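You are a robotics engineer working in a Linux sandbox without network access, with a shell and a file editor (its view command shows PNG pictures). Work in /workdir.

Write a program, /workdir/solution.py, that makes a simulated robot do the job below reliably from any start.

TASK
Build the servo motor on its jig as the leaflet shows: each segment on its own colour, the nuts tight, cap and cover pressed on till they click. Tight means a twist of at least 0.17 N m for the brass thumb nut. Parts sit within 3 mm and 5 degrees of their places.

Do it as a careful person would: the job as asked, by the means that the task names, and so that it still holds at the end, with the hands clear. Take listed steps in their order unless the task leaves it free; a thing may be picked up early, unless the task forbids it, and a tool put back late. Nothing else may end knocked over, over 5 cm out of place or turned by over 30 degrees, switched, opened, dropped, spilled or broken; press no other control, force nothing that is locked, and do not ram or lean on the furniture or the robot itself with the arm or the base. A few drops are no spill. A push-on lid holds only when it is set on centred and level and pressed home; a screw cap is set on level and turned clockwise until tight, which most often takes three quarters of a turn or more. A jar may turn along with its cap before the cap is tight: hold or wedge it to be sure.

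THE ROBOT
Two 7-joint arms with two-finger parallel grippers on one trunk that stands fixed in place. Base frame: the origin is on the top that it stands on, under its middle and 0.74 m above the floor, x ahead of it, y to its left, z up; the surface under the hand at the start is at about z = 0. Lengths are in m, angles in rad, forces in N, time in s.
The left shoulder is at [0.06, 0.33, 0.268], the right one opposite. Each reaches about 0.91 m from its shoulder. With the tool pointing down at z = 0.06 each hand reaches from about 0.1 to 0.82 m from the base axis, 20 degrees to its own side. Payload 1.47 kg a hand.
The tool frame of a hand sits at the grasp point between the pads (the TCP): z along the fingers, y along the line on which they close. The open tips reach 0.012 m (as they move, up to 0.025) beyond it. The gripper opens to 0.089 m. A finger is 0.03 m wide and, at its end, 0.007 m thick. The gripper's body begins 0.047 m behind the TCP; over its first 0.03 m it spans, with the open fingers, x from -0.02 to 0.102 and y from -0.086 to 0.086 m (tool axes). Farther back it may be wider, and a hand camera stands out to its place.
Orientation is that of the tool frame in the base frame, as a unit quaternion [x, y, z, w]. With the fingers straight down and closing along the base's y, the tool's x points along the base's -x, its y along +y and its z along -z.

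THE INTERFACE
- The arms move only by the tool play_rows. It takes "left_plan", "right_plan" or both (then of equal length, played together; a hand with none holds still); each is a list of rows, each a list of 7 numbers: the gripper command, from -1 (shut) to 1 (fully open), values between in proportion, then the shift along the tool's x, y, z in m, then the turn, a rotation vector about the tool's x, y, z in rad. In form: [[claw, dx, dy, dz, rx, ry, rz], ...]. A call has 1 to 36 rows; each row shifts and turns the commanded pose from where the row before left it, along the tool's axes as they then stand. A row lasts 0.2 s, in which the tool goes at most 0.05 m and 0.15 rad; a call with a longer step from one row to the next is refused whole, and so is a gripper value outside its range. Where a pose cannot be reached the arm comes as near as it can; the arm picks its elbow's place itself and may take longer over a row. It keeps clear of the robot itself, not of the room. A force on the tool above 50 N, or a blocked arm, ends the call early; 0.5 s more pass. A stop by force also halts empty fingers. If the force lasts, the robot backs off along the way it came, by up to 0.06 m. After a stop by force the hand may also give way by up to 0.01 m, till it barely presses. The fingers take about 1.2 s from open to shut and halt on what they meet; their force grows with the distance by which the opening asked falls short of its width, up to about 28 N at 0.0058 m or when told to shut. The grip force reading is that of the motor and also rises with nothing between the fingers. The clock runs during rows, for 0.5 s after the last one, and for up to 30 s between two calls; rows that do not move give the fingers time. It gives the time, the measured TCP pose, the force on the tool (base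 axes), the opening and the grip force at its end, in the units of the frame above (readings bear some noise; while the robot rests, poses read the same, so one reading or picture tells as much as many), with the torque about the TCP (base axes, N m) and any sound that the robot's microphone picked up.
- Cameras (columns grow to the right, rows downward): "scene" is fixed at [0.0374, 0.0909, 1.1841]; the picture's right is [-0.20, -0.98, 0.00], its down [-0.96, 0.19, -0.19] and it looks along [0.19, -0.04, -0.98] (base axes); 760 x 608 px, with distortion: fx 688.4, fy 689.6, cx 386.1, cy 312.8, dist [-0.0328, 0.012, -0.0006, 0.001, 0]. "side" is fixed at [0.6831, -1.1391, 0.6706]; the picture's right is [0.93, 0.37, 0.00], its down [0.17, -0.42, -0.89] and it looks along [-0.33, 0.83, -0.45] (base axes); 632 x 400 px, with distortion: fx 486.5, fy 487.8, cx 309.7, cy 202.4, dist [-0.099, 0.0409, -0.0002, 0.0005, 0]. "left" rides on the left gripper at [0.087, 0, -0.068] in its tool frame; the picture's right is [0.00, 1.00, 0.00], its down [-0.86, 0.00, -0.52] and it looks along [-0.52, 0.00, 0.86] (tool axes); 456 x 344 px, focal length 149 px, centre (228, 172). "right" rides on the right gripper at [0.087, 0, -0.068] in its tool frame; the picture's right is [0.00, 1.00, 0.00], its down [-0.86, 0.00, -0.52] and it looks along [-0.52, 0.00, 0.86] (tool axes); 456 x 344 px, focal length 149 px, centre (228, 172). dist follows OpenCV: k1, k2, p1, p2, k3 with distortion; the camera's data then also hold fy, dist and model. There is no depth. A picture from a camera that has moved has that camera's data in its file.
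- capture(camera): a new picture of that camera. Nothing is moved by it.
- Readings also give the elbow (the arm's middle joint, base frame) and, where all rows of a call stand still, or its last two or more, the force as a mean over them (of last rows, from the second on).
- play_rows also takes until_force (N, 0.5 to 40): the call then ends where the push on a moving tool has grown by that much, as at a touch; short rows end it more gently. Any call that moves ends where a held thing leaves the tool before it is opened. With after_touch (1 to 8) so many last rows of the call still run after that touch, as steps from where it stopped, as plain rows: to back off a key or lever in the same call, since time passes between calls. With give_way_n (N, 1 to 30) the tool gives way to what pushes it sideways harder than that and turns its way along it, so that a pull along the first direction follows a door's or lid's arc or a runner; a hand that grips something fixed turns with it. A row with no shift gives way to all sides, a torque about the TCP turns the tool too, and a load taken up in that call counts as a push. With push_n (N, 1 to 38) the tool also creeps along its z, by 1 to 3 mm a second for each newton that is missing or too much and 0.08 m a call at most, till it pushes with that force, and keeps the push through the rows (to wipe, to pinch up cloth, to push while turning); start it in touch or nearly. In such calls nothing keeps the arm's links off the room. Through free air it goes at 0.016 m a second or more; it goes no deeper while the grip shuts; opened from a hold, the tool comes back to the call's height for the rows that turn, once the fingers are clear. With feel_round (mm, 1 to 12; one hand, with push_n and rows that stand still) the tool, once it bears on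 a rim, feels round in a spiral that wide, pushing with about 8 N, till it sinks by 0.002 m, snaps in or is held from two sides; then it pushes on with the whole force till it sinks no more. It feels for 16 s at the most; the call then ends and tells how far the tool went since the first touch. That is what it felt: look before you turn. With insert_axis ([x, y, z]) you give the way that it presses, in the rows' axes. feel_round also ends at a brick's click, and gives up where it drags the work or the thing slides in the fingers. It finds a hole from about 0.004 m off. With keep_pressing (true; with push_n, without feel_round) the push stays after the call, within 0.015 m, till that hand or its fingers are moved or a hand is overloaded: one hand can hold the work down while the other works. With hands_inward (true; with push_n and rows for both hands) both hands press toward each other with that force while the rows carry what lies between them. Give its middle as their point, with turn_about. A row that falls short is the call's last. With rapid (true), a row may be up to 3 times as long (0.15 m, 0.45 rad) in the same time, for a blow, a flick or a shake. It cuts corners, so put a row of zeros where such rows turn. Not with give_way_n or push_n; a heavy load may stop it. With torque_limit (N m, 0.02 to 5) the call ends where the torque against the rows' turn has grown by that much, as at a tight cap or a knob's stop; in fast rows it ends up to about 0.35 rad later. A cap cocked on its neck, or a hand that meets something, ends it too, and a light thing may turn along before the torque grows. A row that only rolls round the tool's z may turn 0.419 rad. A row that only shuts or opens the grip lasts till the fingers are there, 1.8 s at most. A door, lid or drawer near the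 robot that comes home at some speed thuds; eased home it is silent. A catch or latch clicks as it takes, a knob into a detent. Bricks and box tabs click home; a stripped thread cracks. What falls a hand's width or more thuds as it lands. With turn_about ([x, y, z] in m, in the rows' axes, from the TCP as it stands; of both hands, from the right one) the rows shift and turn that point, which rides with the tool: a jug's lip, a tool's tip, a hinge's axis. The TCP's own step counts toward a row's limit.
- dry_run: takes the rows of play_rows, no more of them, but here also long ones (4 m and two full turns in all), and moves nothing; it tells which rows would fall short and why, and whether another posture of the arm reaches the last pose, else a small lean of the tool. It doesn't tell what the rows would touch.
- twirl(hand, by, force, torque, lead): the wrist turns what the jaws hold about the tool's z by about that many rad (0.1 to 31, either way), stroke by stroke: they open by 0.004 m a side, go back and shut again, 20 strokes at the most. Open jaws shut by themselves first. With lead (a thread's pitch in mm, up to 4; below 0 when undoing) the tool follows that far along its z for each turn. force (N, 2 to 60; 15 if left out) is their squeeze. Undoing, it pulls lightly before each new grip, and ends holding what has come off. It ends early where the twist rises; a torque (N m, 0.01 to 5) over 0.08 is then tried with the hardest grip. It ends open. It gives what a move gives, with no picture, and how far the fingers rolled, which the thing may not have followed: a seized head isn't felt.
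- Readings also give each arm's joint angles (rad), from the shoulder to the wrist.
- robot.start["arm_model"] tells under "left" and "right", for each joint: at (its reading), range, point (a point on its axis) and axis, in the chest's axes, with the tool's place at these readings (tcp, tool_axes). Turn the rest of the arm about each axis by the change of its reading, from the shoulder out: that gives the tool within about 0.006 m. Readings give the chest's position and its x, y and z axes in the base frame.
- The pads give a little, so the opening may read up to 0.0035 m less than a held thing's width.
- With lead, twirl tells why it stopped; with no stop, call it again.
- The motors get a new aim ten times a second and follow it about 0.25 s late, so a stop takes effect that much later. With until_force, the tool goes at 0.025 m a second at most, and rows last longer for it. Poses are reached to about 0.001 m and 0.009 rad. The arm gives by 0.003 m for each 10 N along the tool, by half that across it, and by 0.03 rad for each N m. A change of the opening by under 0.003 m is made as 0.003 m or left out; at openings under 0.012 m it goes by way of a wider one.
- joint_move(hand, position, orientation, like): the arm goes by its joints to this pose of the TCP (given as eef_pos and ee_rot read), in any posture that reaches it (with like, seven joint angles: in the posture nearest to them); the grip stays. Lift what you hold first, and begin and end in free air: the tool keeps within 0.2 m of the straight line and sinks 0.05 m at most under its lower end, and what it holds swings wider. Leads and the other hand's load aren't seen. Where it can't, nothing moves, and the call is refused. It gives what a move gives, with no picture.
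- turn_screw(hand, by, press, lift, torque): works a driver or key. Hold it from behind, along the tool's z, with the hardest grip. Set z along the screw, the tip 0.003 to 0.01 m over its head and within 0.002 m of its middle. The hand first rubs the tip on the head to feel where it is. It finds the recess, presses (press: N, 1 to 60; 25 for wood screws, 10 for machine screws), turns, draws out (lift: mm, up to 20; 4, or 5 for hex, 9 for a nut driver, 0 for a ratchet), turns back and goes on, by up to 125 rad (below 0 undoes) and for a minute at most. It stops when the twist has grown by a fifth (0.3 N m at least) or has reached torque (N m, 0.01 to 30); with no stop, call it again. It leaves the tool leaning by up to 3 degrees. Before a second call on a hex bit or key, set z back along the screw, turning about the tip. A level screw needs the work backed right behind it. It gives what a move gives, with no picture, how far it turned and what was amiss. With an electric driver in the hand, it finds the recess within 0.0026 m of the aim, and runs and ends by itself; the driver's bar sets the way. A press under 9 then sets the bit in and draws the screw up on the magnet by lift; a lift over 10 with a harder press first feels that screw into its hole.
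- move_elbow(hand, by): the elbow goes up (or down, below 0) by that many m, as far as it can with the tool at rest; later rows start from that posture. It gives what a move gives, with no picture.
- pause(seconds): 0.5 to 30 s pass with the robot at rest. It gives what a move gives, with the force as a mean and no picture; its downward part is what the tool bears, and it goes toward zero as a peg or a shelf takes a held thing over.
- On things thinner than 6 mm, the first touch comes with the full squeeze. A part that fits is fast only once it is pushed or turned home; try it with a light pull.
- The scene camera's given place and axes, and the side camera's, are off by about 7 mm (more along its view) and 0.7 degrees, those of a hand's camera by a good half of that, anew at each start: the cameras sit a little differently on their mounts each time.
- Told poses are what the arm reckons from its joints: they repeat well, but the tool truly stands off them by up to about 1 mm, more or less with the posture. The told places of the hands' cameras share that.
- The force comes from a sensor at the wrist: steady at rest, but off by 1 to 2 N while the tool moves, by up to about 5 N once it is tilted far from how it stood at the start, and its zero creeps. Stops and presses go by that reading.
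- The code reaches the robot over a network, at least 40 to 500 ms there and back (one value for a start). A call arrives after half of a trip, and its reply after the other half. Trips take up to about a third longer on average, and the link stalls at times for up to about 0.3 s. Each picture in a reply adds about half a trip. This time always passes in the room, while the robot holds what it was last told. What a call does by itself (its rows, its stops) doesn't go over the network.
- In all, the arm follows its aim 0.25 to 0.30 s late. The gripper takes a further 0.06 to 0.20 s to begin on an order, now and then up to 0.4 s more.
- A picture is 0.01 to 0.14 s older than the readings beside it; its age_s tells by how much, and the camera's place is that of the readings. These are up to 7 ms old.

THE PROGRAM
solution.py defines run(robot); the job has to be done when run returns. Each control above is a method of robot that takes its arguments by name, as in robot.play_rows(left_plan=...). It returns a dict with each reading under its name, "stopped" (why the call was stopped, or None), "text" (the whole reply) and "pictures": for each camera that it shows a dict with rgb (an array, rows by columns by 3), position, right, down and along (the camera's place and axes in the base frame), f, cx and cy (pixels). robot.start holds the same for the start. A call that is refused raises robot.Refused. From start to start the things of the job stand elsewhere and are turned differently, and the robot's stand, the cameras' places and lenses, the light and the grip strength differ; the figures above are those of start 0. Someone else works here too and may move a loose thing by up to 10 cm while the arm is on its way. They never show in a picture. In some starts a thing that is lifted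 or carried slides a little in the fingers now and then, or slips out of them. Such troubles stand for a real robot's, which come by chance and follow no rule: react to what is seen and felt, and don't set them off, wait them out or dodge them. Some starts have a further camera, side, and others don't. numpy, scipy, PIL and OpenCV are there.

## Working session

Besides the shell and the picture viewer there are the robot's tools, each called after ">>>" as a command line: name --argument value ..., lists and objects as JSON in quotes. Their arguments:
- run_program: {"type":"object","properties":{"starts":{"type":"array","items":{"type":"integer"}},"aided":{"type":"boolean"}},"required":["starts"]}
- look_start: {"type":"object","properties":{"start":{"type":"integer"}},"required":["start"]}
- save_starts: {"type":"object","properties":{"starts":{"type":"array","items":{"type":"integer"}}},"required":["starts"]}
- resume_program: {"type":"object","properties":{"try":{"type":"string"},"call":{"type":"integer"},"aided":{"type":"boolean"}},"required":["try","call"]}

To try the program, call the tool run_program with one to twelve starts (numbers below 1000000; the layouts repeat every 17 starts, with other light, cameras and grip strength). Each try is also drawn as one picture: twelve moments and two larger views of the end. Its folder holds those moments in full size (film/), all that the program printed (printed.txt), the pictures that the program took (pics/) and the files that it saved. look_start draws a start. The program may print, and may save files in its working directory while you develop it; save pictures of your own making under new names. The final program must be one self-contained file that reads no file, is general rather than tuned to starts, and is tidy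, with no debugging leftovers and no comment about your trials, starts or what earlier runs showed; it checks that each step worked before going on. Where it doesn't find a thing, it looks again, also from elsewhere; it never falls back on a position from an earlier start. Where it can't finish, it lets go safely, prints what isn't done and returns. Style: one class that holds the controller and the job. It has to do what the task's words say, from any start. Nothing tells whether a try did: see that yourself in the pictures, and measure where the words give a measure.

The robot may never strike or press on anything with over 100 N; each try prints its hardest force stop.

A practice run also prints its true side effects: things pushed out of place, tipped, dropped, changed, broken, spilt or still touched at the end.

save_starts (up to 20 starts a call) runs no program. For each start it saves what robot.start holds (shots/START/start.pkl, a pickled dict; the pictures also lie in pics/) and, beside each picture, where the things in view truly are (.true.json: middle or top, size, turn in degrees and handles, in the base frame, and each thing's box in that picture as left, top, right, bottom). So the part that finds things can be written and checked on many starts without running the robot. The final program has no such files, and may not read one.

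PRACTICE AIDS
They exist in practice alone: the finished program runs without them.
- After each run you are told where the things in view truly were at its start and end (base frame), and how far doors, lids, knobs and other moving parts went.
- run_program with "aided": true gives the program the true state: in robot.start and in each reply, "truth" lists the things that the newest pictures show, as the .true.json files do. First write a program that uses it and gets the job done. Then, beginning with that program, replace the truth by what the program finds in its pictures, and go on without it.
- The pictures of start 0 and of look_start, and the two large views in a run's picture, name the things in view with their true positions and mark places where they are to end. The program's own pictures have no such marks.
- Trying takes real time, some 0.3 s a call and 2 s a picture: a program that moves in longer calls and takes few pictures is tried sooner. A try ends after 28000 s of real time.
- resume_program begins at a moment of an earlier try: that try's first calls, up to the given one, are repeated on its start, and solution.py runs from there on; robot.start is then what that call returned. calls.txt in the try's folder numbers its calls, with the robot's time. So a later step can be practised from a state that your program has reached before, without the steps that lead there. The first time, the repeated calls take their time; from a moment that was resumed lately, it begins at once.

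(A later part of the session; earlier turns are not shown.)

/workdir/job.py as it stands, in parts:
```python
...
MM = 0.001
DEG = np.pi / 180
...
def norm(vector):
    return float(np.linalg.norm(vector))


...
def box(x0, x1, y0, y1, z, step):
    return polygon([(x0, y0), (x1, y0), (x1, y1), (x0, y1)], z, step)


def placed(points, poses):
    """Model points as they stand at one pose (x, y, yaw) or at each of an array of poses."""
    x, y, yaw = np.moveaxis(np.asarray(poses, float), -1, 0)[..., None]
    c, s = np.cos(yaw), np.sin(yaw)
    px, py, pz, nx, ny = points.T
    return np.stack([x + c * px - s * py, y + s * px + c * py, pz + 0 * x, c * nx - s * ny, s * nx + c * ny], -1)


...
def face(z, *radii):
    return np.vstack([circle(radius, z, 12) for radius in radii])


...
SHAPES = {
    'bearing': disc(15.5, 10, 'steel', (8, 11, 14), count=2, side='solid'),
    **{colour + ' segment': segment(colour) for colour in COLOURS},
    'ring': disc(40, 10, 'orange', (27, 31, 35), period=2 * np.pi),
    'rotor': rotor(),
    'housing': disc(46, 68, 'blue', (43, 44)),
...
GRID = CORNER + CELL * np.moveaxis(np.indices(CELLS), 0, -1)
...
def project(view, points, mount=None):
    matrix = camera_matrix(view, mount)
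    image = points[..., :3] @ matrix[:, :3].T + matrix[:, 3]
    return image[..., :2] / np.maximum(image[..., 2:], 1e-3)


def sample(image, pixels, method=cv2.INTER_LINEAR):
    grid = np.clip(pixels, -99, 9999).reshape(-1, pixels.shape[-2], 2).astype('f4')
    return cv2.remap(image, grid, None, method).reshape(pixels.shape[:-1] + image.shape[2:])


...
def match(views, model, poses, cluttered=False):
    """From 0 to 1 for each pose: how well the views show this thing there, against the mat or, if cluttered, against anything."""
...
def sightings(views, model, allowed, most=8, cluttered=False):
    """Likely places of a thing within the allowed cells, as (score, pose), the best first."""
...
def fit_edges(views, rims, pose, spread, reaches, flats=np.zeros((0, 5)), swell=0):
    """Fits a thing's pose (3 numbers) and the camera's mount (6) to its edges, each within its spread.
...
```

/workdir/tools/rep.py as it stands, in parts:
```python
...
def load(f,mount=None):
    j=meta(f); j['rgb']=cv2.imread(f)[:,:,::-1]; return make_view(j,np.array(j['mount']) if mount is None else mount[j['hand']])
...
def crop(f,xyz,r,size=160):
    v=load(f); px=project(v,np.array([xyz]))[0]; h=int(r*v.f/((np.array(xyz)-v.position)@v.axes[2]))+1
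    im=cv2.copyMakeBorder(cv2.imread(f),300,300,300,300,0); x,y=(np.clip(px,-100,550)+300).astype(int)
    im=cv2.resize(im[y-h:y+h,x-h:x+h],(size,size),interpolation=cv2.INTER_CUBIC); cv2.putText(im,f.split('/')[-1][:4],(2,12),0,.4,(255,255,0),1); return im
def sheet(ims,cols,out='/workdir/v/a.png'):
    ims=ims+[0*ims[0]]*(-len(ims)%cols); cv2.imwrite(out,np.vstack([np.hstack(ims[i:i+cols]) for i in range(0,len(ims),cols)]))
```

```bash
cd /workdir && cat src/f_job.py
```

```text
    # ------------------------------------------------------------ choosing a grip

    def seat_pose(self, hand, job, yaw):
        x, y, turned = self.jig[hand]
        return np.r_[(x, y) + turn(UP * turned)[:2, :2] @ job.at, turned + yaw]

    def choose(self, parts, grips, seats, foot):
        """The cheapest way to take one of the parts and hold it at one of the seats (poses by hand), or None."""
        best = None
        for hold, part, hand in itertools.product(sorted(grips, key=lambda hold: hold.cost), parts, SIDES):
            if best and hold.cost > best.cost:
                break
            blocks = self.obstacles(without=part)
            take, turned = min((self.awkwardness(hand, *hold_pose(hold, part.pose + (0, 0, angle), part.foot), hold.width + 10 * MM, blocks), angle)
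                               for angle in turns_of(part.model))
            if take + hold.cost >= (best.cost if best else np.inf):
                continue
            blocks = self.obstacles(without=part, motor=foot == 0)
            put, seat = min(((self.awkwardness(hand, *hold_pose(hold, seat, foot), hold.width + 6 * MM, blocks), seat) for seat in seats[hand]),
                            key=lambda option: option[0])
            cost = hold.cost + take + put + 0.2 * (hand != self.active)
            if cost < (best.cost if best else np.inf):
                best = Record(cost=cost, hand=hand, part=part, grip=hold, turned=turned, seat=seat)
        return best

    def plan(self, parts, job):
        """The best way to bring one of the parts straight to its seat or, if the first lies wrong way up, to tip it where it is."""
        part = parts[0]
        if part.model is SHAPES[part.kind] and not part.inverted:
            return self.choose(parts, job.grips, {hand: [self.seat_pose(hand, job, yaw) for yaw in job.yaws] for hand in SIDES}, job.release)
        blocks, ways = self.obstacles(without=part), []
        for hand, hold, turned in itertools.product(SIDES, tipping_grips(part), turns_of(part.model)):
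            seat = part.pose + (0, 0, turned)
            poses = [hold_pose(stage, seat) for stage in (hold, hold.then)]
            cost = sum(self.awkwardness(hand, *pose, hold.width + 10 * MM, blocks) for pose in poses) + 0.2 * (hand != self.active)
            cost += 2 * np.cos(seat[2] - self.wrist(hand, poses[0][0], pointing_down(0))[0]) ** 2
            ways.append((cost, poses, Record(cost=cost, hand=hand, part=part, grip=hold, turned=turned, seat=seat)))
        for cost, poses, way in sorted(ways, key=lambda option: option[0])[:6]:
            if cost < np.inf and all(self.reaches(way.hand, *pose) for pose in poses):
                return way
        return None

    def free_spots(self, near, without=None):
        """A few open places on the mat that suit both arms, the best first."""
        spots = GRID[::7, ::7].reshape(-1, 2)
        reach = np.array([np.linalg.norm(spots - arm.shoulder[:2], axis=1) for arm in self.arms.values()])
        spots = spots[(reach.min(0) > 0.25) & (reach.max(0) < 0.62)]
        room = np.minimum(gaps_beside(self.obstacles(without), spots).min(1), self.room[tuple(cell_of(spots).T)][:, 0])
        return spots[np.argsort(0.05 * np.linalg.norm(spots - near, axis=1) - np.minimum(room, 0.11))[:12:4]]

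    def plan_relay(self, parts, job):
        """A way to move one of the parts to an open place from which it can be brought to the jig, or None."""
        options = []
        for part in parts:
            home, foot = part.pose, part.foot
            for place, yaw in itertools.product(self.free_spots(home[:2], part), np.arange(0, part.model.period or 0.1, 45 * DEG)):
                part.pose, part.foot = np.r_[place, yaw], 0
                onward = self.plan([part], job)
                options += [(onward.cost, part, part.pose)] if onward else []
            part.pose, part.foot = home, foot
        ways = []
        for cost, part, pose in sorted(options, key=lambda option: option[0])[:4]:
            seats = [pose + (0, 0, angle) for angle in turns_of(part.model)]
            way = self.choose([part], bench_grips(part) + job.grips * bool(part.job), dict.fromkeys(SIDES, seats), 0)
            if way:
                way.cost += cost + 3
                ways.append(way)
        return min(ways, key=lambda way: way.cost, default=None)

    # ------------------------------------------------------------ taking and putting

    def come_down(self, hand, position, axes, spare=0):
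        """To a pose by way of the free air above it; tells whether it met something on the way down."""
        self.target = hand, position, axes
        if self.held:
            self.carry(position + UP * spare, axes)
            self.move(hand, np.minimum(self.hover(hand, position + UP * spare, axes, 8 * MM), self.aims[hand][0] + (1, 1, 0)))
        else:
            self.travel(hand, self.hover(hand, position + UP * spare, axes), axes)
        return self.lower(hand, position[2], force=6, pace=4 * MM)

    def take(self, way):
        """Closes the fingers on a part whose exact pose is known."""
        hand, part, hold = way.hand, way.part, way.grip
        position, axes = hold_pose(hold, part.pose + (0, 0, way.turned), part.foot)
        self.set_opening(hand, hold.width + 10 * MM)
        lead_in = axes[:, 2] * 25 * MM * bool(hold.then)
        if self.come_down(hand, position - lead_in, axes) or hold.then and self.glide(hand, position, pace=3 * MM, until_force=6):
            self.lose(part, f'the fingers met something on their way to the {part.kind}')
        width = self.set_opening(hand, hold.width - 2 * MM if part.kind == 'seal' else 0)
        if abs(width - hold.width + MM) > 3.5 * MM:
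            self.set_opening(hand, max(width, hold.width) + 8 * MM)
            self.lose(part, f'the fingers did not close on the {part.kind}')
        miss = (self.pose(hand)[0] - position) @ axes * (1, 0, 1)
        self.loose, part.seen_by, part.job = others(self.loose, part), None, None
        self.held = Record(hand=hand, part=part, sag=0, grip=Record(width=hold.width, axes=hold.axes, position=hold.position + hold.axes @ miss))

    def foot_height(self):
        return self.height(self.held.hand) - self.held.grip.position[2]

    def let_go(self, parts, seat, foot):
        """Opens the fingers a little and enters the part in a list at its new place."""
        held, self.held = self.held, None
        held.part.pose, held.part.foot = seat, foot
        parts.append(held.part)
        self.set_opening(held.hand, held.grip.width + 6 * MM)

    def put_down(self, seat):
        hand, hold = self.held.hand, self.held.grip
        if not self.come_down(hand, *hold_pose(hold, seat, 6 * MM)):
            self.lower(hand, hold.position[2] - 3 * MM, force=3, pace=1.5 * MM)
        self.let_go(self.loose, seat, 0)

    def tip(self, way):
        """Turns the part just taken a quarter turn about the line on which the fingers close."""
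        position, axes = hold_pose(way.grip.then, way.seat, 25 * MM)
        self.rise(way.hand, self.height(way.hand) + 25 * MM)
        self.move(way.hand, position, axes)
        self.held.grip, way.part.model, way.part.inverted = way.grip.then, way.grip.model, False
        if norm(turn_between(self.pose(way.hand)[1], axes)) > 0.1:
            raise RuntimeError(f'the {way.hand} arm cannot turn the {way.part.kind} over')

    def clear_hands(self):
        """Ends with empty hands in free air."""
        if self.held:
            hand, hold, self.held.sag, self.held.part.fallen = self.held.hand, self.held.grip, 15 * MM, True
            seats = [np.r_[place, yaw] for place in self.free_spots(self.pose(hand)[0][:2]) for yaw in ANY_YAW]
            blocks = self.obstacles()
            self.put_down(min(seats, key=lambda seat: self.awkwardness(hand, *hold_pose(hold, seat), hold.width + 6 * MM, blocks)))
        if self.active:
            self.rise(self.active)

    def best_way(self, parts, job):
        """What to do next with one of these parts; one that rests on or against the jig first goes to an open place."""
        first, plate = parts[0], blocks_at(JIG, self.jig['left'])[:1]
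        leaning = first.fallen and gaps_beside(plate, placed(first.model.outline, first.pose)).min() < MM
        way = None if first.foot or leaning else self.plan(parts, job)
        if not way or way.cost > 7:
            way = min(filter(None, (way, self.plan_relay(parts, job))), key=lambda way: way.cost, default=None)
        if not way:
            self.lose(first, f'no hand can take the {job.kind}')
        return way

    def checked_way(self, job):
        """The best way for this step, planned anew after a close look at the part; fallen parts come first."""
        parts = self.candidates(job.kind)
        way = self.best_way([part for part in parts if part.fallen][:1] or parts, job)
        for _ in range(3):
            if way.part.seen_by != way.hand:
                self.inspect(way.hand, way.part, yaw_of(hold_pose(way.grip, way.part.pose + (0, 0, way.turned))[1]))
                way = self.best_way([way.part], job)
        return way

    def fetch(self, job):
        """Ends holding a part for this step, after standing it up or moving it to an open place if need be; gives its seat."""
        for _ in range(9):
            way = self.checked_way(job)
            self.take(way)
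            if norm(way.seat[:2] - self.seat_pose(way.hand, job, 0)[:2]) < MM:
                return way.seat
            if way.grip.then:
                self.tip(way)
            self.put_down(way.seat)
            self.rise(way.hand)
        raise RuntimeError(f'no hand can bring the {job.kind} to the jig')

    # ------------------------------------------------------------ fitting

    def insert(self, job, seat):
        """Lowers the held part into its seat, seeking the way in wherever it is caught; tells whether it is surely home."""
        hand, hold = self.held.hand, self.held.grip
        position, axes = hold_pose(hold, seat, job.release)
        touched = self.come_down(hand, *hold_pose(hold, seat, job.entry + 4 * MM), spare=4 * MM)
        beyond = 3.5 * MM if job.release == job.foot or job.kind == 'nut' else 0
        level, centre, tries, self.clicked = np.inf, seat, 0, False
        while True:
            touched = touched or self.lower(hand, position[2] - beyond, *((4, 1.8 * MM) if job.probes is None else (2.5, 1.2 * MM)))
            if job.kind == 'shield' and 1.5 * MM < self.foot_height() - job.release < 7 * MM:
                self.lower(hand, position[2] - beyond, 7, 1.2 * MM)
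            foot = self.foot_height()
            if job.kind == 'nut' and foot < job.release - 3 * MM:
                raise RuntimeError('the nut does not catch its thread')
            if foot < job.release + 1.5 * MM:
                return touched and job.release == job.foot
            print('caught', job.kind, round(foot / MM, 1))
            if foot < level - 2 * MM:
                level, centre, tries = foot, seat, 0
            if foot > job.entry + 3 * MM or tries == (2 if job.probes is None else len(job.probes)):
                break
            if job.probes is None:
                self.follow(hand, [self.aims[hand]] * 3, push_n=6, feel_round=4, insert_axis=np.round(-UP @ axes, 3).tolist())
                if norm(self.pose(hand)[0][:2] - position[:2]) > 4.5 * MM:
                    raise RuntimeError(f'the {job.kind} slid off its place')
            else:
                seat = centre + turn(UP * centre[2]) @ job.probes[tries]
                self.rise(hand, self.height(hand) + 2.5 * MM)
                self.glide(hand, *hold_pose(hold, seat, self.aims[hand][0][2] - hold.position[2]), pace=1.5 * MM, until_force=3)
            touched, tries = False, tries + 1
        if foot < min(job.release + 6 * MM, job.entry - 3 * MM):
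            return False
        raise RuntimeError(f'the {job.kind} does not go into its place')

    def press(self, hand, forces):
        """Pushes down harder and harder; tells whether something clicked home."""
        for force in forces:
            if not self.clicked:
                self.lower(hand, self.height(hand) - 4 * MM - force * 0.4 * MM, force, pace=1.3 * MM)
        return self.clicked

    def easiest(self, job, holds, foot, without):
        """Of these ways to have the fingers on a fitted part, the best: its hand, the hold, and the tool's position and axes."""
        def cost(hand, hold, position, axes):
            change = 0.2 * norm(turn_between(self.pose(hand)[1], axes)) + (hand != self.active)
            return hold.cost + change + self.awkwardness(hand, position, axes, hold.width, blocks)

        blocks = self.obstacles(without)
        return min(((hand, hold, *hold_pose(hold, self.seat_pose(hand, job, yaw), foot)) for hand in SIDES for hold in holds for yaw in job.yaws),
                   key=lambda option: cost(*option))

    def check(self, job, part):
        """Feels for the top of a part that should be in its place, and presses it home where it needs that."""
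        self.clear_hands()
        hand, touch, position, axes = self.easiest(job, job.touches, job.foot, part)
        self.set_opening(hand, touch.width)
        if not self.come_down(hand, position + UP * 5 * MM, axes, spare=job.entry - job.foot):
            self.lower(hand, position[2] - 4 * MM)
        above = self.height(hand) - position[2]
        print('felt', job.kind, round(above / MM, 1))
        if job.clicks and -2 * MM < above < 4 * MM:
            self.press(hand, (15, 28, 40))
            print('pressed', self.clicked, round((self.height(hand) - position[2]) / MM, 1))
        elif 1.5 * MM < above < job.release - job.foot + 4 * MM:
            self.lower(hand, position[2] - 8 * MM, 12, MM)
            self.rise(hand, self.height(hand) + 5 * MM)
            self.lower(hand, position[2] - 4 * MM)
            above = self.height(hand) - position[2]
            print('pressed', round(above / MM, 1))
        if not self.clicked if job.clicks else abs(above) > 2 * MM:
            self.built, part.foot, part.lost = others(self.built, part), job.foot + above, bool(above < -2 * MM)
            part.fallen = True
            self.loose.append(part)
            raise RuntimeError(f'the {job.kind} is not in its place')

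    def fit(self, job):
        """One try at one step."""
        seat = self.seat_pose(self.active, job, job.yaws[0])
        part = next((part for part in self.loose if part.kind == job.kind and part.lost and part.foot > job.foot - 2 * MM
                     and norm(part.pose[:2] - seat[:2]) < 12 * MM), None)
        if part:
            self.loose, home = others(self.loose, part), False
            part.model, part.pose, part.foot, part.lost = SHAPES[job.kind], seat, job.foot, False
            self.built.append(part)
        else:
            seat = self.fetch(job)
            hand, part = self.held.hand, self.held.part
            home = self.insert(job, seat)
            if job.clicks:
                home = self.press(hand, (10, 20))
            self.let_go(self.built, seat, job.foot)
        part.job = job
        if job.kind == 'nut':
            self.spin(part, 31, 0.07, job.release)
        if not home:
            self.check(job, part)

    def spin(self, nut, angle, torque, foot):
        """Turns a nut clockwise by so much, or until it takes this twist; gives how far it turned if it did, else None."""
        hand, _, position, axes = self.easiest(nut.job, [grip(34, 6.5)], foot, nut)
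        if norm((self.pose(self.active)[0] - position) * (1, 1, 0.4)) < 2 * MM:
            hand = self.active
        else:
            self.rise(self.active)
            self.set_opening(hand, 34 * MM)
            self.come_down(hand, position, axes)
        turned = 0
        while angle - turned > 0.5:
            stopped = self.note(hand, self.robot.twirl(hand=hand, by=angle - turned, torque=torque, lead=1.0))
            self.opening[hand] = self.width(hand)
            turned += abs(self.now['fingers rolled'])
            if 'twist' in stopped or 'too hard' in stopped:
                return turned
            if 'nothing' in stopped or self.now['fingers rolled'] == 0:
                break
        return None

    def tighten(self):
        """Runs the nuts down onto the shield, then tightens them in turn until none of them gives any more."""
        nuts = [part for part in self.built if part.kind == 'nut']
        for nut in nuts:
            self.spin(nut, 25, 0.07, 106 * MM)
        for _ in range(4):
            turns = [self.spin(nut, 12, 0.22, 105 * MM) for nut in nuts]
            if None not in turns and max(turns) < 1:
                break
        if None in turns:
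            raise RuntimeError('a nut does not come tight')
        self.tight = True

    # ------------------------------------------------------------ the job

    def segment_step(self, pocket, filled):
        grips = segment_grips((pocket - 1) % 6 in filled, (pocket + 1) % 6 in filled, 1 if pocket % 2 else -1)
        touches = [grip(0, 51, yaw, at=(3, 0)) for yaw in (np.pi / 2, -np.pi / 2)]
        return step(self.colours[pocket] + ' segment', grips, touches, 28, 34, 32 * heading(POCKETS[pocket]), POCKETS[pocket:pocket + 1],
                    probes=PROBES)

    def segment_steps(self):
        """The segments in turn round the jig, ending at the pocket whose segment is easiest to hold aslant."""
        def cost(pocket):
            job = self.segment_step(pocket, range(6))
            way = self.plan(self.candidates(job.kind), job)
            return way.cost if way else np.inf

        last = min(range(6), key=cost)
        order = [(last + 1 + k) % 6 for k in range(6)]
        return [self.segment_step(pocket, order[:k]) for k, pocket in enumerate(order)]

    def do(self, action, *arguments, tries=8):
        """Tries a step until it has worked, shunning the poses at which something went wrong."""
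        self.mishaps, self.misses, self.target = [], [], None
        for attempt in range(tries, 0, -1):
            try:
                self.clear_hands()
                return action(*arguments)
            except (RuntimeError, self.robot.Refused) as trouble:
                print(trouble)
                self.mishaps += [self.target] * bool(self.target)
                self.target = None
                if attempt == 1:
                    raise

    def build(self):
        """The whole job in the leaflet's order."""
        self.do(self.get_bearings)
        self.do(self.fit, FIRST_BEARING)
        for job in self.do(self.segment_steps) + UP_TO_NUTS:
            self.do(self.fit, job)
        self.do(self.tighten, tries=3)
        for job in AFTER_NUTS:
            self.do(self.fit, job)

    def run(self):
        try:
            self.build()
        except (RuntimeError, self.robot.Refused):
            missing = [kind for kind, model in SHAPES.items() if kind != 'stand' and sum(part.kind == kind for part in self.built) < model.count]
            print('Not done:', ', '.join(missing + ['tightening the nuts'] * (not self.tight)))
        try:
            self.do(lambda: self.active and self.park(self.active))
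        except (RuntimeError, self.robot.Refused):
            print('The hand could not be moved clear.')


def run(robot):
    ServoBuilder(robot).run()
```

```bash
cd /workdir && cat solution.py tools/wrapper.py tools/dev.py tools/rep.py tools/tr.sh tools/stat.py; ls tools; ls runs | tail -30; df -h . | tail -1; free -m; nproc
```

```text
import sys,os; sys.path.insert(0,'/workdir/tools')
from dev import *
import dev
START=int(os.getcwd().split('start')[-1])
def body(b):
    b.get_bearings()
    for k in ('nut','cover','seal','nut','ring','cap','nut'):
        try:
            log('## ==== STEP',k,'call',b.robot.n)
            for q in b.loose: q.fallen=False
            j=flip(b,k); log('## should be inverted now'); b.do(cycle,b,j)
        except TimeoutError: raise
        except Exception: log(traceback.format_exc()); say('FAIL',k,traceback.format_exc()[-150:])
        b.clear_hands()
def run(robot): dev.main(robot,body) if START>3000 else dev.main(robot)
import sys; sys.path.insert(0,'/workdir/tools'); import dev
def run(robot): dev.main(robot)
"""dev wrapper: logs calls and (aided) truth comparisons"""
import sys,time,json,pickle,traceback,re
sys.path[:0]=['/workdir','/workdir/tools']
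import numpy as np, cv2, shutil
shutil.copy('/workdir/job.py','job_used.py')
import job
from job import *
np.set_printoptions(precision=1,suppress=True,linewidth=220)
LIMIT=5200; T0=time.time(); LOG=open('log.txt','w',buffering=1); OUT=[]
def log(*a): print(*a,file=LOG)
def say(*a): log('##',*a); OUT.append(' '.join(map(str,a)))
job.print=say
NAME={'bearing':'bearing','yellow':'yellow segment','green':'green segment','red stator':'red segment','bus ring':'ring','housing':'housing','rotor':'rotor','shield':'shield','seal':'seal','spacer':'spacer','pulley':'pulley','nut':'nut','cover':'cover','cap':'cap'}
def kind(n): return next((v for k,v in NAME.items() if k in n),n)
def tpose(t):
    k=kind(t['name']); c=np.array(t['centre'][:2]); y=t['yaw']*DEG
    if k=='shield': y+=np.pi/2; c=c-0.0087*heading(y)
    if k=='cover': y+=np.pi/2
    return np.r_[c,y]
class Proxy:
    def __init__(s,r): s.r=r; s.start=r.start; s.Refused=r.Refused; s.n=0; s.truth=[]
    def __getattr__(s,name):
        f=getattr(s.r,name)
        def g(**k):
            s.n+=1
            if time.time()-T0>LIMIT: raise TimeoutError('dev limit')
            try: o=f(**k)
            except s.r.Refused as e: log(s.n,name,'REFUSED',e,{a:np.round(b,3).tolist() if a!='hand' else b for a,b in k.items() if 'plan' not in a}); raise
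            if name=='capture':
                t=o.get('truth',[]); s.truth=t['things'] if isinstance(t,dict) else t; s.pic=o['pictures']; log(s.n,'capture',k['camera']); return o
            if name=='dry_run': log(s.n,name,o['text']); return o
            h=k.get('hand') or ('left' if 'left_plan' in k else 'right')
            R=Rotation.from_quat(o[h+'_ee_rot']).as_matrix()
            ex=[l for l in o['text'].split('\n') if not l.startswith(('left_','right_','chest','t:','stops so','stopped','left joints','right joints','head pan'))]
            log(s.n,f"t={o['t']:.0f}",name[:5],h[0],np.array(o[h+'_eef_pos'])*1000,f"y={yaw_of(R)/DEG:.0f} w={o[h+'_grip_width']*1000:.1f} F={o[h+'_wrist_force']}",
                {a:b for a,b in k.items() if a in('until_force','push_n','feel_round','by','torque')} or '',np.round(o[h+'_joint angles'],1).tolist() if name=='joint_move' else '',f'[{time.time()-T0:.0f}]',re.sub(r'; the commanded.*|stopped in | \((left|right) hand\)','',o['stopped'] or '').replace('the force on the tool changed by as much as was asked','TOUCH'),*ex)
            return o
        return g
class Dev(ServoBuilder):
    peek=True; n=0
    def true(s,k,near,hand=None,name=None):
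        if hand:
            p=s.robot.capture(camera=hand)['pictures'][hand]
            if name: s.save(p,name,hand)
        c=[t for t in s.robot.truth if kind(t['name'])==k and (k!='nut' or name=='slip' or norm(np.array(t['centre'][:2])-near[:2])<.03)]
        return min(c,key=lambda t:norm(np.array(t['centre'][:len(near)])-near)) if c else None
    def save(s,p,name,hand):
        name=f'{s.robot.n:04d}_{name}'.replace(' ','_'); cv2.imwrite(name+'.png',p['rgb'][:,:,::-1])
        P,R=s.pose(hand); j={k:(x.tolist() if hasattr(x,'tolist') else x) for k,x in p.items() if k!='rgb'}|dict(tcp=P.tolist(),axes=R.tolist(),mount=s.mounts[hand].tolist(),hand=hand,truth=s.robot.truth,width=s.width(hand),jig=s.jig[hand].tolist() if hand in s.jig else None)
        if s.held: j|=dict(kind=s.held.part.kind,gp=s.held.grip.position.tolist(),ga=s.held.grip.axes.tolist())
        json.dump(j,open(name+'.json','w'))
    def look(s,hand):
        v=super().look(hand); s.save(s.robot.pic[hand],'look',hand); s.lastlook=s.robot.n; return v
    def get_bearings(s):
        super().get_bearings()
        log('## jig',{h:(j*[1000,1000,1/DEG]) for h,j in s.jig.items()},{h:m*1000 for h,m in s.mounts.items()},s.colours,len(s.loose),'parts')
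    def inspect(s,hand,part,yaw):
        p0=part.pose.copy()
        try: super().inspect(hand,part,yaw)
        finally:
            t=s.true(part.kind,part.pose[:2]); ly=part.model is not SHAPES[part.kind]
            if part.fallen or ly: log('## fallen',part.kind,'call',s.lastlook,'lying' if ly else 'inverted' if part.inverted else 'upright',part.pose*[1000,1000,1/DEG],'foot',round(part.foot*1000),'LOST'*bool(part.lost),'true',t and (np.array(t['centre'])*1000,t['tilt'],t['yaw']))
            elif t: log('## inspect',part.kind,hand,'shift',(part.pose-p0)[:2]*1000,'err',(part.pose-tpose(t))[:2]*1000,round(wrap(part.pose[2]-tpose(t)[2])/DEG,1) if SHAPES[part.kind].period else '',t['tilt'])
    def take_stock(s,views,region,least):
        lost={p.kind for p in s.loose if p.lost}; t=time.time(); super().take_stock(views,region,least)
        if lost: log('## stock',len(views),[(p.kind,'L'*(p.model is not SHAPES[p.kind]),(p.pose[:2]*1000).round().tolist(),round(p.foot*1000),round(p.score,2),'LOST'*bool(p.lost)) for p in s.loose if p.kind in lost],round(time.time()-t))
    def tip(s,way):
        log('## tip',way.part.kind,way.hand,round(way.cost,1),s.now[way.hand+'_joint angles']); super().tip(way); log('   joints',s.now[way.hand+'_joint angles'])
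    def inhand(s,tag):
        h=s.held.hand; P,R=s.pose(h); k=s.held.part.kind; g=s.held.grip
        c=P+R@((np.array([0,0,SHAPES[k].top/2])-g.position)@g.axes)
        t=s.true(k,c,h,tag+'_'+k)
        if t and s.held.part.model is SHAPES[k] and abs(g.axes[2,2])>.85:
            e=(np.r_[tpose(t)[:2],t['centre'][2]]-c)@R*1000; log('##',tag,k,'inhand err',e,'tilt',t['tilt'])
            if norm(e)>2.2 or t['tilt']>2: OUT.append(f"[{tag} {k} {e} tilt {t['tilt']}]")
    def take(s,way):
        log('## take',way.part.kind,way.hand,'cost',round(way.cost,1),'gripcost',round(way.grip.cost,1),'seat',way.seat*[1000,1000,1/DEG])
        super().take(way)
        s.t_take=s.now['t']
        if s.peek and not way.part.fallen: s.inhand('grasp')
    def come_down(s,hand,position,axes,spare=0):
        r=super().come_down(hand,position,axes,spare)
        if s.peek and s.held and position[2]-s.held.grip.position[2]>.03: s.inhand('over')
        return r
    def note(s,hand,reply,aim=None):
        held=s.held
        try: return super().note(hand,reply,aim)
        except RuntimeError:
            P=s.pose(hand)[0]; say(f"SLIP {held.part.kind} after {s.now['t']-getattr(s,'t_take',0):.0f}s foot {(P[2]-held.grip.position[2])*1000:.0f} d_jig {norm(P[:2]-s.jig[hand][:2])*1000:.0f}")
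            if s.peek:
                t=s.true(held.part.kind,P[:2],hand,'slip')
                if t: say('->',(np.array(t['centre'])-np.r_[P[:2],0])*1000,'tilt',t['tilt'])
            raise
    def put_down(s,seat):
        OUT.append(f'[put down {s.held.part.kind}]'); super().put_down(seat)
    def fit(s,j):
        log('## ==== STEP',j.kind,'call',s.robot.n); 
        try: pickle.dump({k:v for k,v in s.__dict__.items() if k not in('robot','room','now') and not callable(v)},open(f'state_{s.robot.n:04d}.pkl','wb'))
        except Exception as e: log('nopickle',e)
        super().fit(j)
        if s.peek:
            p=s.built[-1]; t=s.true(p.kind,np.r_[p.pose[:2],p.foot],s.active,'done_'+p.kind)
            if t:
                e=(tpose(t)-p.pose)[:2]*1000; dz=(t['foot_top_z'][0]-j.foot)*1000; log('## done',j.kind,e,'dz',round(dz),'tilt',t['tilt'])
                if norm(e)>2.5 or abs(dz)>1.5 or t['tilt']>2: OUT.append(f"[done {j.kind} {e} dz {dz:.0f} tilt {t['tilt']}]")
    def map_room(s,heights):
        super().map_room(heights); np.save('heights.npy',heights.astype('f2'))
def main(robot,body=lambda b:b.run(),peek=True):
    t=time.time(); b=Dev(Proxy(robot)); b.peek=peek and 'truth' in robot.start
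    try: body(b)
    except Exception: log(traceback.format_exc()); OUT.append('EXC '+traceback.format_exc()[-260:])
    OUT[:]=[o for o in OUT if not o.startswith(('caught','felt')) and 'slipped out' not in o]
    print(' | '.join(OUT)[-700:]); print('built',len(b.built),'calls',b.robot.n,'sim',b.now['t'],'real',round(time.time()-t))
def restore(b,d,n):
    st=pickle.load(open(f'/workdir/runs/{d}/state_{n:04d}.pkl','rb')); b.__dict__.update(st); b.map_room(np.load(f'/workdir/runs/{d}/heights.npy').astype('f4')); b.robot.n=n

def job_for(b,kind):
    if kind.endswith('segment'): return b.segment_step(b.colours.index(kind.split()[0]),[])
    return next(j for j in [FIRST_BEARING]+UP_TO_NUTS+AFTER_NUTS if j.kind==kind)
def cycle(b,j,tips=9):
    """the program's own loop, stopped when the part is ready for the jig or after so many tips"""
    for _ in range(9):
        way=b.checked_way(j)
        if norm(way.seat[:2]-b.seat_pose(way.hand,j,0)[:2])<MM: return way
        b.take(way)
        if way.grip.then: b.tip(way); tips-=1
        b.put_down(way.seat); b.rise(way.hand)
        if not tips: return way

def flip(b,kind):
    """really turns a part upside down by two tips"""
    j=job_for(b,kind); p=b.best_way([q for q in b.loose if q.kind==kind and not q.fallen],j).part
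    p.fallen=p.inverted=True; p.seen_by=None; old=job.shows_underside; job.shows_underside=lambda v,q:q.model is SHAPES[q.kind]; keep=[q for q in b.loose if q.kind==kind and q is not p]
    for q in keep: q.fallen=False
    try:
        b.do(cycle,b,j,1); job.shows_underside=old; p=next(q for q in b.loose if q.kind==kind and q.fallen)
        def ins(hand,part,yaw):
            Dev.inspect(b,hand,part,yaw)
            if kind=='nut' and part.model is not SHAPES[kind]: part.pose[2]+=np.pi
        b.inspect=ins; b.do(cycle,b,j,1)
    finally: job.shows_underside=old; b.__dict__.pop('inspect',None)
    return j
"""offline helpers on a dev run's saved pictures"""
import sys; sys.path[:0]=['/workdir','/workdir/tools']
from job import *
import job,glob,json,pickle,time,re
np.set_printoptions(precision=1,suppress=True,linewidth=200)
def meta(f): return json.load(open(f[:-3]+'json'))
def load(f,mount=None):
    j=meta(f); j['rgb']=cv2.imread(f)[:,:,::-1]; return make_view(j,np.array(j['mount']) if mount is None else mount[j['hand']])
def looks(d): return sorted(glob.glob(f'/workdir/runs/{d}/*look.png'))
def builder(d):
    """state after get_bearings, and the views it used"""
    fs=looks(d); n=int(d.split('start')[1])%17
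    b=ServoBuilder(Record(start=pickle.load(open(f'/workdir/shots/{n}/start.pkl','rb')),Refused=KeyError))
    for f in fs:
        j=meta(f)
        if j['jig']: b.jig[j['hand']]=np.array(j['jig']); b.mounts[j['hand']]=np.array(j['mount'])
    first=next(int(m[1]) for m in map(re.compile(r'## ==== STEP.* call (\d+)').match,open(f'/workdir/runs/{d}/log.txt')) if m)
    b.map_room(np.load(f'/workdir/runs/{d}/heights.npy').astype('f4'))
    return b,[load(f,b.mounts) for f in fs if int(f.split('/')[-1][:4])<=first]
def show(ps): return [(p.kind,'L'*(p.model is not SHAPES[p.kind]),(p.pose[:2]*1000).round().tolist(),round(p.foot*1000),round(p.score,2)) for p in ps]
def crop(f,xyz,r,size=160):
    v=load(f); px=project(v,np.array([xyz]))[0]; h=int(r*v.f/((np.array(xyz)-v.position)@v.axes[2]))+1
    im=cv2.copyMakeBorder(cv2.imread(f),300,300,300,300,0); x,y=(np.clip(px,-100,550)+300).astype(int)
    im=cv2.resize(im[y-h:y+h,x-h:x+h],(size,size),interpolation=cv2.INTER_CUBIC); cv2.putText(im,f.split('/')[-1][:4],(2,12),0,.4,(255,255,0),1); return im
def sheet(ims,cols,out='/workdir/v/a.png'):
    ims=ims+[0*ims[0]]*(-len(ims)%cols); cv2.imwrite(out,np.vstack([np.hstack(ims[i:i+cols]) for i in range(0,len(ims),cols)]))
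#!/bin/sh
# troubles of a run
grep -a -n '^##' runs/$1/log.txt | grep -av 'inspect\|inhand\|## done\|slipped out' | sed 's/  */ /g; s/array//g; s/## //; s/gripcost/g/' | cut -c1-${W:-170}
import sys,glob,re,collections,numpy as np
np.set_printoptions(precision=1,suppress=True,linewidth=200)
G=collections.defaultdict(list); C=collections.defaultdict(list); D=collections.defaultdict(list); N=collections.Counter()
for pat in sys.argv[1:]:
  for f in sorted(glob.glob(f'/workdir/runs/{pat}*/log.txt')):
    cur=None
    for l in open(f,errors='ignore'):
        k=lambda s:'segment' if 'segment' in s else s
        m=re.match(r'## ==== STEP (.*) call',l)
        if m: N[k(m[1])]+=1; cur=[]; C[k(m[1])].append(cur)
        m=re.match(r'## (grasp|over) (.*) inhand err \[(.*)\] tilt',l)
        if m: G[k(m[2]),m[1]].append(np.array(m[3].split(),float))
        m=re.match(r'## caught (.*) ([\d.]+)',l)
        if m: cur.append(float(m[2]))
        m=re.match(r'## done (.*) \[(.*)\] dz (\S+) tilt (\d+)',l)
        if m: D[k(m[1])].append([np.hypot(*np.array(m[2].split(),float)),float(m[3]),float(m[4])])
for k in N:
    g=np.array(G[k,'over']); print(k,N[k],*(('over med',np.median(g,0),'iqr',np.subtract(*np.percentile(g,[85,15],0))/2) if len(g) else ()),'done max',np.abs(D[k]).max(0) if D[k] else '','caught',[c if len(c)<4 else (len(c),c[0],c[-1]) for c in C[k] if c])
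__pycache__
att.py
ba0.py
base.py
brief.py
build.py
crop.py
dev.py
ed.py
exp046.py
geo.py
jigfit.py
mech.py
mkset.py
off.py
plancheck.py
recheck.py
rep.py
sec.sh
stat.py
stats.py
t2.py
t3.py
tile.py
times.py
tr.sh
vis.py
wrapper.py
042_start7
042_start8
043_start0
044_start0
045_start1
045_start10
045_start3
045_start9
046_start1
046_start10
046_start3
046_start9
047_start2006
047_start2007
047_start2008
047_start2009
047_start2011
047_start2012
047_start2015
047_start2016
047_start2017
047_start2018
048_start2019
048_start2020
048_start2021
048_start2023
048_start2025
048_start2026
048_start3001
048_start3010
/dev/vda        252G  3.7G   78G   5% /
               total        used        free      shared  buff/cache   available
Mem:            3987         394        3548          13         305        3593
Swap:              0           0           0
2
```

```bash
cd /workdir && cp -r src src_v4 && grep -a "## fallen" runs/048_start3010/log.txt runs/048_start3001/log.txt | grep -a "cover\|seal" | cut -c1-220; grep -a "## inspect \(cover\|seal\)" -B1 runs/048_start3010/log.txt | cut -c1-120
```

```text
runs/048_start3010/log.txt:## fallen cover call 142 inverted [427.7 590.2  19.4] foot 0  true None
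runs/048_start3010/log.txt:## fallen cover call 166 inverted [ 266.6 -185.9  134.8] foot 0  true None
runs/048_start3010/log.txt:## fallen cover call 184 inverted [ 288.4 -164.8  135. ] foot 0  true None
runs/048_start3010/log.txt:## fallen cover call 207 lying [ 288.5 -164.9  315.3] foot 0  true None
runs/048_start3010/log.txt:## fallen cover call 232 upright [ 287.9 -165.8  135.3] foot 0  true None
runs/048_start3010/log.txt:## fallen seal call 238 inverted [ 247.3 -371.3    0. ] foot 0  true (array([ 247., -371.,    5.]), 0, 78.0)
runs/048_start3010/log.txt:## fallen seal call 265 inverted [ 381.  -374.4    0. ] foot 0  true (array([ 381., -375.,    5.]), 0, 86.0)
runs/048_start3010/log.txt:## fallen seal call 292 inverted [ 385.2 -355.3    0. ] foot 0  true (array([ 385., -356.,    5.]), 0, 90.0)
runs/048_start3010/log.txt:## fallen seal call 314 lying [ 387.8 -356.3   90. ] foot 0  true (array([ 388., -356.,   13.]), 90, 0.0)
runs/048_start3010/log.txt:## fallen seal call 336 upright [ 387.6 -355.8    0. ] foot 0  true (array([ 388., -356.,    5.]), 180, -82.0)
runs/048_start3001/log.txt:## fallen cover call 121 inverted [347.5  25.2  83.3] foot 0  true None
runs/048_start3001/log.txt:## fallen cover call 145 lying [347.8  24.  263.3] foot 0  true None
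runs/048_start3001/log.txt:## fallen cover call 163 lying [351.1 -17.7 224.9] foot 0  true None
runs/048_start3001/log.txt:## fallen cover call 188 upright [350.8 -18.9  43.9] foot 0  true None
runs/048_start3001/log.txt:## fallen seal call 192 inverted [ 193.9 -272.6    0. ] foot 0  true (array([ 194., -272.,    5.]), 0, 31.0)
```

```bash
cd /workdir && cat > tools/t5.py <<'E'
from rep import *
ims=[]
for d,n,xy,z,r in [('048_start3010',166,(266.6,-185.9),14,35),('048_start3010',184,(288.4,-164.8),14,35),('048_start3010',207,(288.5,-164.9),25,35),('048_start3010',232,(287.9,-165.8),14,35),
 ('048_start3001',188,(350.8,-18.9),14,35),('048_start3010',265,(381,-374.4),10,20),('048_start3010',292,(385.2,-355.3),10,20),('048_start3010',336,(387.6,-355.8),10,20)]:
    ims.append(crop(f'/workdir/runs/{d}/{n:04d}_look.png',np.array([*xy,z])*MM,r*MM,240))
sheet(ims,4)
E
python3 tools/t5.py
```

```text
(no output)
```

View /workdir/v/a.png

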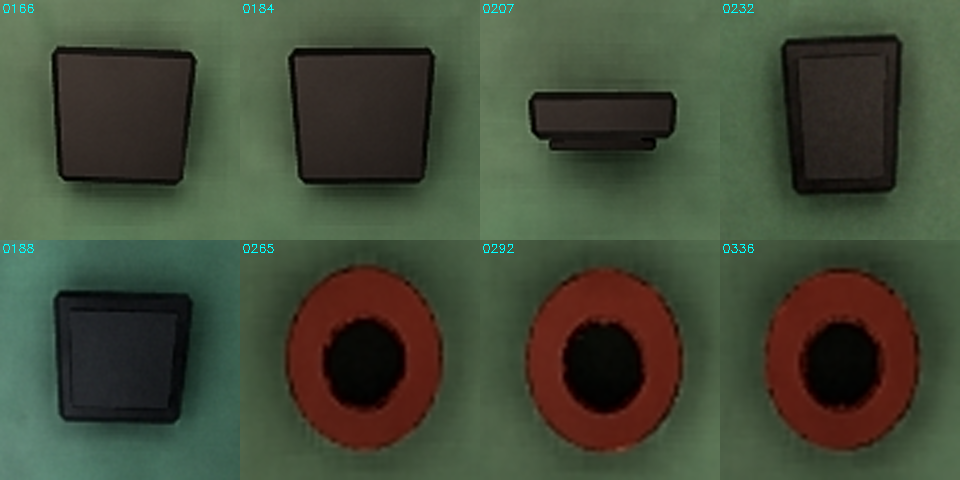

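```bash
cd /workdir && cat > tools/t5.py <<'E'
from rep import *
cases=[]
for f in sorted(glob.glob('/workdir/runs/04[2-8]*/log.txt')):
    d=f.split('/')[-2]; L=open(f,errors='ignore').read().split('\n'); step=None
    for i,l in enumerate(L):
        m=re.match(r'## fallen cover call (\d+) (\w+) \[(.*?)\]',l)
        if m and m[2]!='lying': cases.append((d,int(m[1]),np.array(m[3].split(),float)*[MM,MM,DEG]))
    m=[i for i,l in enumerate(L) if l.startswith('## ==== STEP cover')]
    if m and not d.startswith('048_start30'):
        for l in L[m[0]:m[0]+25]:
            if 'capture' in l:
                n=int(l.split()[0]); g=f'/workdir/runs/{d}/{n:04d}_look.png'
                if glob.glob(g): cases.append((d,n,None))
                break
for d,n,pose in cases:
    v=load(f'/workdir/runs/{d}/{n:04d}_look.png'); M=SHAPES['cover']
    if pose is None:
        s=sightings([v],M,np.linalg.norm(GRID-v.position[:2],axis=2)<.06,3)
        if not s: continue
        pose=fit_edges([v],M.rims,s[0][1],(3*MM,3*MM,.17),(4,3,2,1.5),swell=.5)[0][:3]
    c=sample(v.raw,project(v,placed(face(14,4,8),pose))[None]).mean()
    print(d,n,round(c),np.array([np.median(sample(v.raw,project(v,placed(box(-17+k,17-k,-20+k,20-k,14,3),pose))[None]).mean(2))/c*100 for k in (1,2,2.5,3,3.5,4,5,6)]).round())
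E
python3 tools/t5.py
```

```text
042_start2 743 31 [ 31.  81.  97. 102. 100.  99.  99.  97.]
042_start4 685 34 [ 23.  80. 100.  98.  95.  97.  99.  97.]
042_start7 592 44 [12. 82. 98. 97. 95. 95. 96. 98.]
042_start8 703 40 [ 31.  79.  94.  98.  97.  97.  98. 104.]
046_start10 487 29 [ 25.  88. 103. 100.  98.  99.  99. 101.]
046_start10 487 29 [ 26.  89. 103. 100.  98.  99.  99. 101.]
046_start3 199 30 [40. 84. 97. 97. 95. 94. 97. 99.]
046_start3 199 30 [39. 86. 98. 97. 95. 94. 97. 99.]
047_start2007 694 32 [32. 82. 96. 91. 92. 95. 93. 94.]
047_start2012 722 34 [24. 87. 99. 96. 97. 98. 95. 98.]
047_start2015 763 37 [ 20.  85. 101.  97.  97.  96.  94.  98.]
047_start2018 701 22 [14. 85. 95. 92. 92. 91. 94. 94.]
048_start2019 990 28 [37. 92. 99. 94. 96. 95. 99. 97.]
048_start2020 1020 47 [36. 76. 94. 96. 96. 96. 96. 97.]
048_start2025 650 32 [ 77.  77.  92.  98.  99.  99. 101. 101.]
048_start2026 784 28 [44. 73. 91. 95. 94. 93. 96. 96.]
048_start2026 803 30 [46. 69. 91. 97. 95. 94. 93. 95.]
048_start3001 121 44 [32. 79. 93. 93. 92. 91. 93. 95.]
048_start3001 188 33 [65. 45. 60. 62. 63. 56. 72. 98.]
048_start3010 142 25 [41. 79. 97. 98. 95. 96. 98. 99.]
048_start3010 166 42 [29. 88. 98. 94. 93. 94. 96. 97.]
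048_start3010 184 42 [24. 89. 97. 93. 93. 94. 94. 97.]
048_start3010 232 47 [49. 38. 56. 61. 63. 62. 75. 98.]
```

```bash
cd /workdir && for d in runs/042* runs/047* runs/048_start20*; do echo "== $(basename $d): $(grep -a -c '## ==== STEP' $d/log.txt) steps; $(tail -1 $d/printed.txt 2>/dev/null | cut -c1-60)"; grep -a -A3 '## SLIP' $d/log.txt | grep -a '^## \(SLIP\|->\)' | sed 's/## //; s/  */ /g' | tr '\n' ' ' | sed 's/SLIP/\n /g' | sed '/^ *$/d'; echo; done | sed '/^$/d'
```

```text
== 042_start0: 21 steps; built 11 calls 813 sim 1268.0 real 1192
== 042_start1004: 0 steps; built 0 calls 650 sim 1295.7 real 931
== 042_start1005: 0 steps; built 0 calls 798 sim 1545.7 real 1104
  bearing after 13s foot 142 d_jig 154 
== 042_start1006: 0 steps; built 0 calls 787 sim 1322.4 real 1017
== 042_start11: 17 steps; built 8 calls 656 sim 1168.4 real 952
== 042_start2: 31 steps; built 19 calls 1141 sim 2566.8 real 2792
  bearing after 6s foot 150 d_jig 116 -> [-0.2 5.9 5. ] tilt 0 
  nut after 7s foot 11 d_jig 243 -> [-198.3 181.4 7. ] tilt 0 
  nut after 4s foot 136 d_jig 54 -> [ -1.1 -0.4 118. ] tilt 0 
  cap after 8s foot 173 d_jig 107 
== 042_start4: 23 steps; built 20 calls 742 sim 1738.3 real 1683
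  green segment after 10s foot 91 d_jig 123 -> [-12. 15.5 26. ] tilt 0 
  bearing after 8s foot 18 d_jig 160 -> [-52.9 21.7 5. ] tilt 0 
  seal after 9s foot 101 d_jig 122 -> [ 5.3 -34.6 5. ] tilt 0 
== 042_start5: 17 steps; built 9 calls 688 sim 1242.7 real 1132
== 042_start7: 20 steps; built 20 calls 659 sim 1667.6 real 1558
== 042_start8: 21 steps; built 20 calls 760 sim 1788.3 real 1621
  seal after 10s foot 75 d_jig 137 -> [-35.1 -45.6 5. ] tilt 0 
== 047_start2006: 1 steps; 
== 047_start2007: 20 steps; built 18 calls 730 sim 2268.8 real 3642
== 047_start2008: 0 steps; 
== 047_start2009: 26 steps; built 15 calls 1880 sim 8663.4 real 14343
  nut after 14s foot 27 d_jig 239 -> [-118. 77.8 7. ] tilt 0 
  nut after 9s foot 37 d_jig 185 -> [-120.8 16.6 7. ] tilt 0 
  nut after 6s foot 25 d_jig 146 -> [-0.7 0.7 7. ] tilt 0 
  nut after 6s foot 24 d_jig 145 -> [-0.6 -0.5 7. ] tilt 0 
  nut after 75s foot 24 d_jig 237 -> [ -10.6 -188.9 113. ] tilt 0 
== 047_start2011: 12 steps; built 11 calls 431 sim 821.2 real 1616
== 047_start2012: 23 steps; built 20 calls 780 sim 2105.6 real 3345
  nut after 12s foot 11 d_jig 148 -> [-31.6 -20.7 7. ] tilt 0 
  nut after 10s foot 15 d_jig 168 -> [ 40.7 201.1 113. ] tilt 0 
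== 047_start2015: 24 steps; built 20 calls 814 sim 2058.8 real 3020
  red segment after 6s foot 24 d_jig 415 -> [ 4.7 3.4 26. ] tilt 0 
  red segment after 5s foot 23 d_jig 415 -> [ 0.3 0.3 26. ] tilt 0 
  rotor after 9s foot 96 d_jig 98 -> [ -8.8 -26. 70. ] tilt 0 
== 047_start2016: 0 steps; 
== 047_start2017: 20 steps; built 20 calls 711 sim 1896.3 real 2889
== 047_start2018: 22 steps; built 20 calls 751 sim 2004.1 real 3117
  green segment after 6s foot 24 d_jig 198 -> [-7.1 11.4 26. ] tilt 0 
== 048_start2019: 29 steps; built 20 calls 1084 sim 2667.6 real 3094
  yellow segment after 14s foot 53 d_jig 32 -> [ 8.2 -34.6 28. ] tilt 117 
  nut after 9s foot 38 d_jig 133 -> [13.1 5.5 12. ] tilt 90 
  cap after 8s foot 11 d_jig 254 
== 048_start2020: 28 steps; built 20 calls 1088 sim 2401.8 real 2604
== 048_start2021: 27 steps; built 13 calls 791 sim 1492.4 real 1539
  red segment after 5s foot 24 d_jig 439 -> [ 3. -5.6 26. ] tilt 0 
  bearing after 8s foot 131 d_jig 111 -> [-1.2 13.5 5. ] tilt 0 
  nut after 13s foot 96 d_jig 119 -> [-280.2 -277.2 7. ] tilt 0 
== 048_start2023: 18 steps; built 6 calls 864 sim 1398.8 real 1399
  bearing after 16s foot 38 d_jig 0 -> [ 0.4 -0.1 33. ] tilt 0 
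  green segment after 5s foot 80 d_jig 103 -> [-2.6 -8.1 26. ] tilt 0 
  yellow segment after 63s foot 125 d_jig 99 -> [100.7 33.9 26. ] tilt 147 
== 048_start2025: 20 steps; built 20 calls 712 sim 1994.6 real 2412
== 048_start2026: 23 steps; built 20 calls 866 sim 2538.5 real 3055
```

```bash
cd /workdir && python3 tools/stat.py 047 048_start20
```

```text
bearing 28 over med [-0.2  0.1  0.1] iqr [0.7 0.4 0.5] done max [1.9 0.  0. ] caught [[33.3], [125.8], [33.9], [32.7]]
segment 112 over med [-0.2  0.1 -0.1] iqr [0.7 0.6 0.7] done max [2.2 0.  0. ] caught [[33.2], [32.9, 33.0, 33.1], [32.4, 33.3], (4, 32.8, 34.1), [34.2], [33.0, 33.5], (6, 34.0, 33.8), (6, 33.7, 33.9), [45.5], [33.2, 33.0], [32.9], [33.5, 33.9], [32.8], [33.4], [37.8], [45.4], (6, 33.1, 33.8), [32.1, 33.8], [36.6, 37.6], [33.2, 33.9], [30.4, 30.1], (4, 32.9, 33.9), (6, 33.2, 34.1), [33.1, 33.2], [33.3, 34.0], [31.9, 33.7], (6, 34.3, 34.3), [33.5], (12, 31.1, 37.2), [33.4, 33.2], [46.0]]
ring 12 over med [-0.1  0.   0.2] iqr [0.5 0.5 0.3] done max [1.3 0.  0. ] caught []
rotor 13 over med [0.2 0.1 0.2] iqr [0.7 0.6 0.5] done max [1.9 0.  0. ] caught []
housing 13 over med [0.  1.2 0.2] iqr [0.6 0.8 0.4] done max [1.5 0.  0. ] caught [[69.4, 69.1], [87.2, 72.4, 72.2], [69.2], (4, 70.5, 69.6), [84.4, 84.2], [69.7, 69.4]]
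shield 12 over med [-0.1  0.  -0.1] iqr [0.8 0.6 0.1] done max [1.8 0.  0. ] caught [[111.7, 112.0, 94.3], (5, 111.3, 97.5), [108.0, 111.0, 94.4], [97.1], [111.4, 112.5], [102.7]]
nut 56 over med [0.6 0.  0.1] iqr [0.7 0.6 0.4] done max [1.4 1.  0. ] caught [[116.0], [115.2], [127.3], [116.8, 116.5, 116.3], [117.1, 116.2, 115.7], [116.7, 116.8, 116.6], [116.8, 116.7, 116.9], [116.9], [115.0], [115.0], [115.3], [115.3], [115.4], [115.2], [115.3]]
seal 9 over med [ 0.   0.2 -0.2] iqr [0.9 0.5 0.3] done max [1.5 0.  0. ] caught [[124.3], [123.6], [124.9], [124.4], [125.1]]
spacer 9 over med [0.  0.2 0. ] iqr [0.8 0.6 0.3] done max [1.5 0.  0. ] caught []
pulley 9 over med [ 0.   0.4 -0.1] iqr [0.9 0.6 0.4] done max [1.5 0.  0. ] caught [[139.3, 139.2, 139.0]]
cover 11 done max  caught [[36.2], [36.8, 35.5], [36.2], [35.7]]
cap 9 done max  caught [[166.8], [166.3], [166.9], [166.8], [166.5]]
```

```bash
cd /workdir && W=200 tools/tr.sh 048_start2021 | tail -42 | grep -av "STEP"; echo; W=200 tools/tr.sh 048_start2023 | tail -62 | grep -av "STEP\|caught"
```

```text
bash: tools/tr.sh: Permission denied
bash: tools/tr.sh: Permission denied
```

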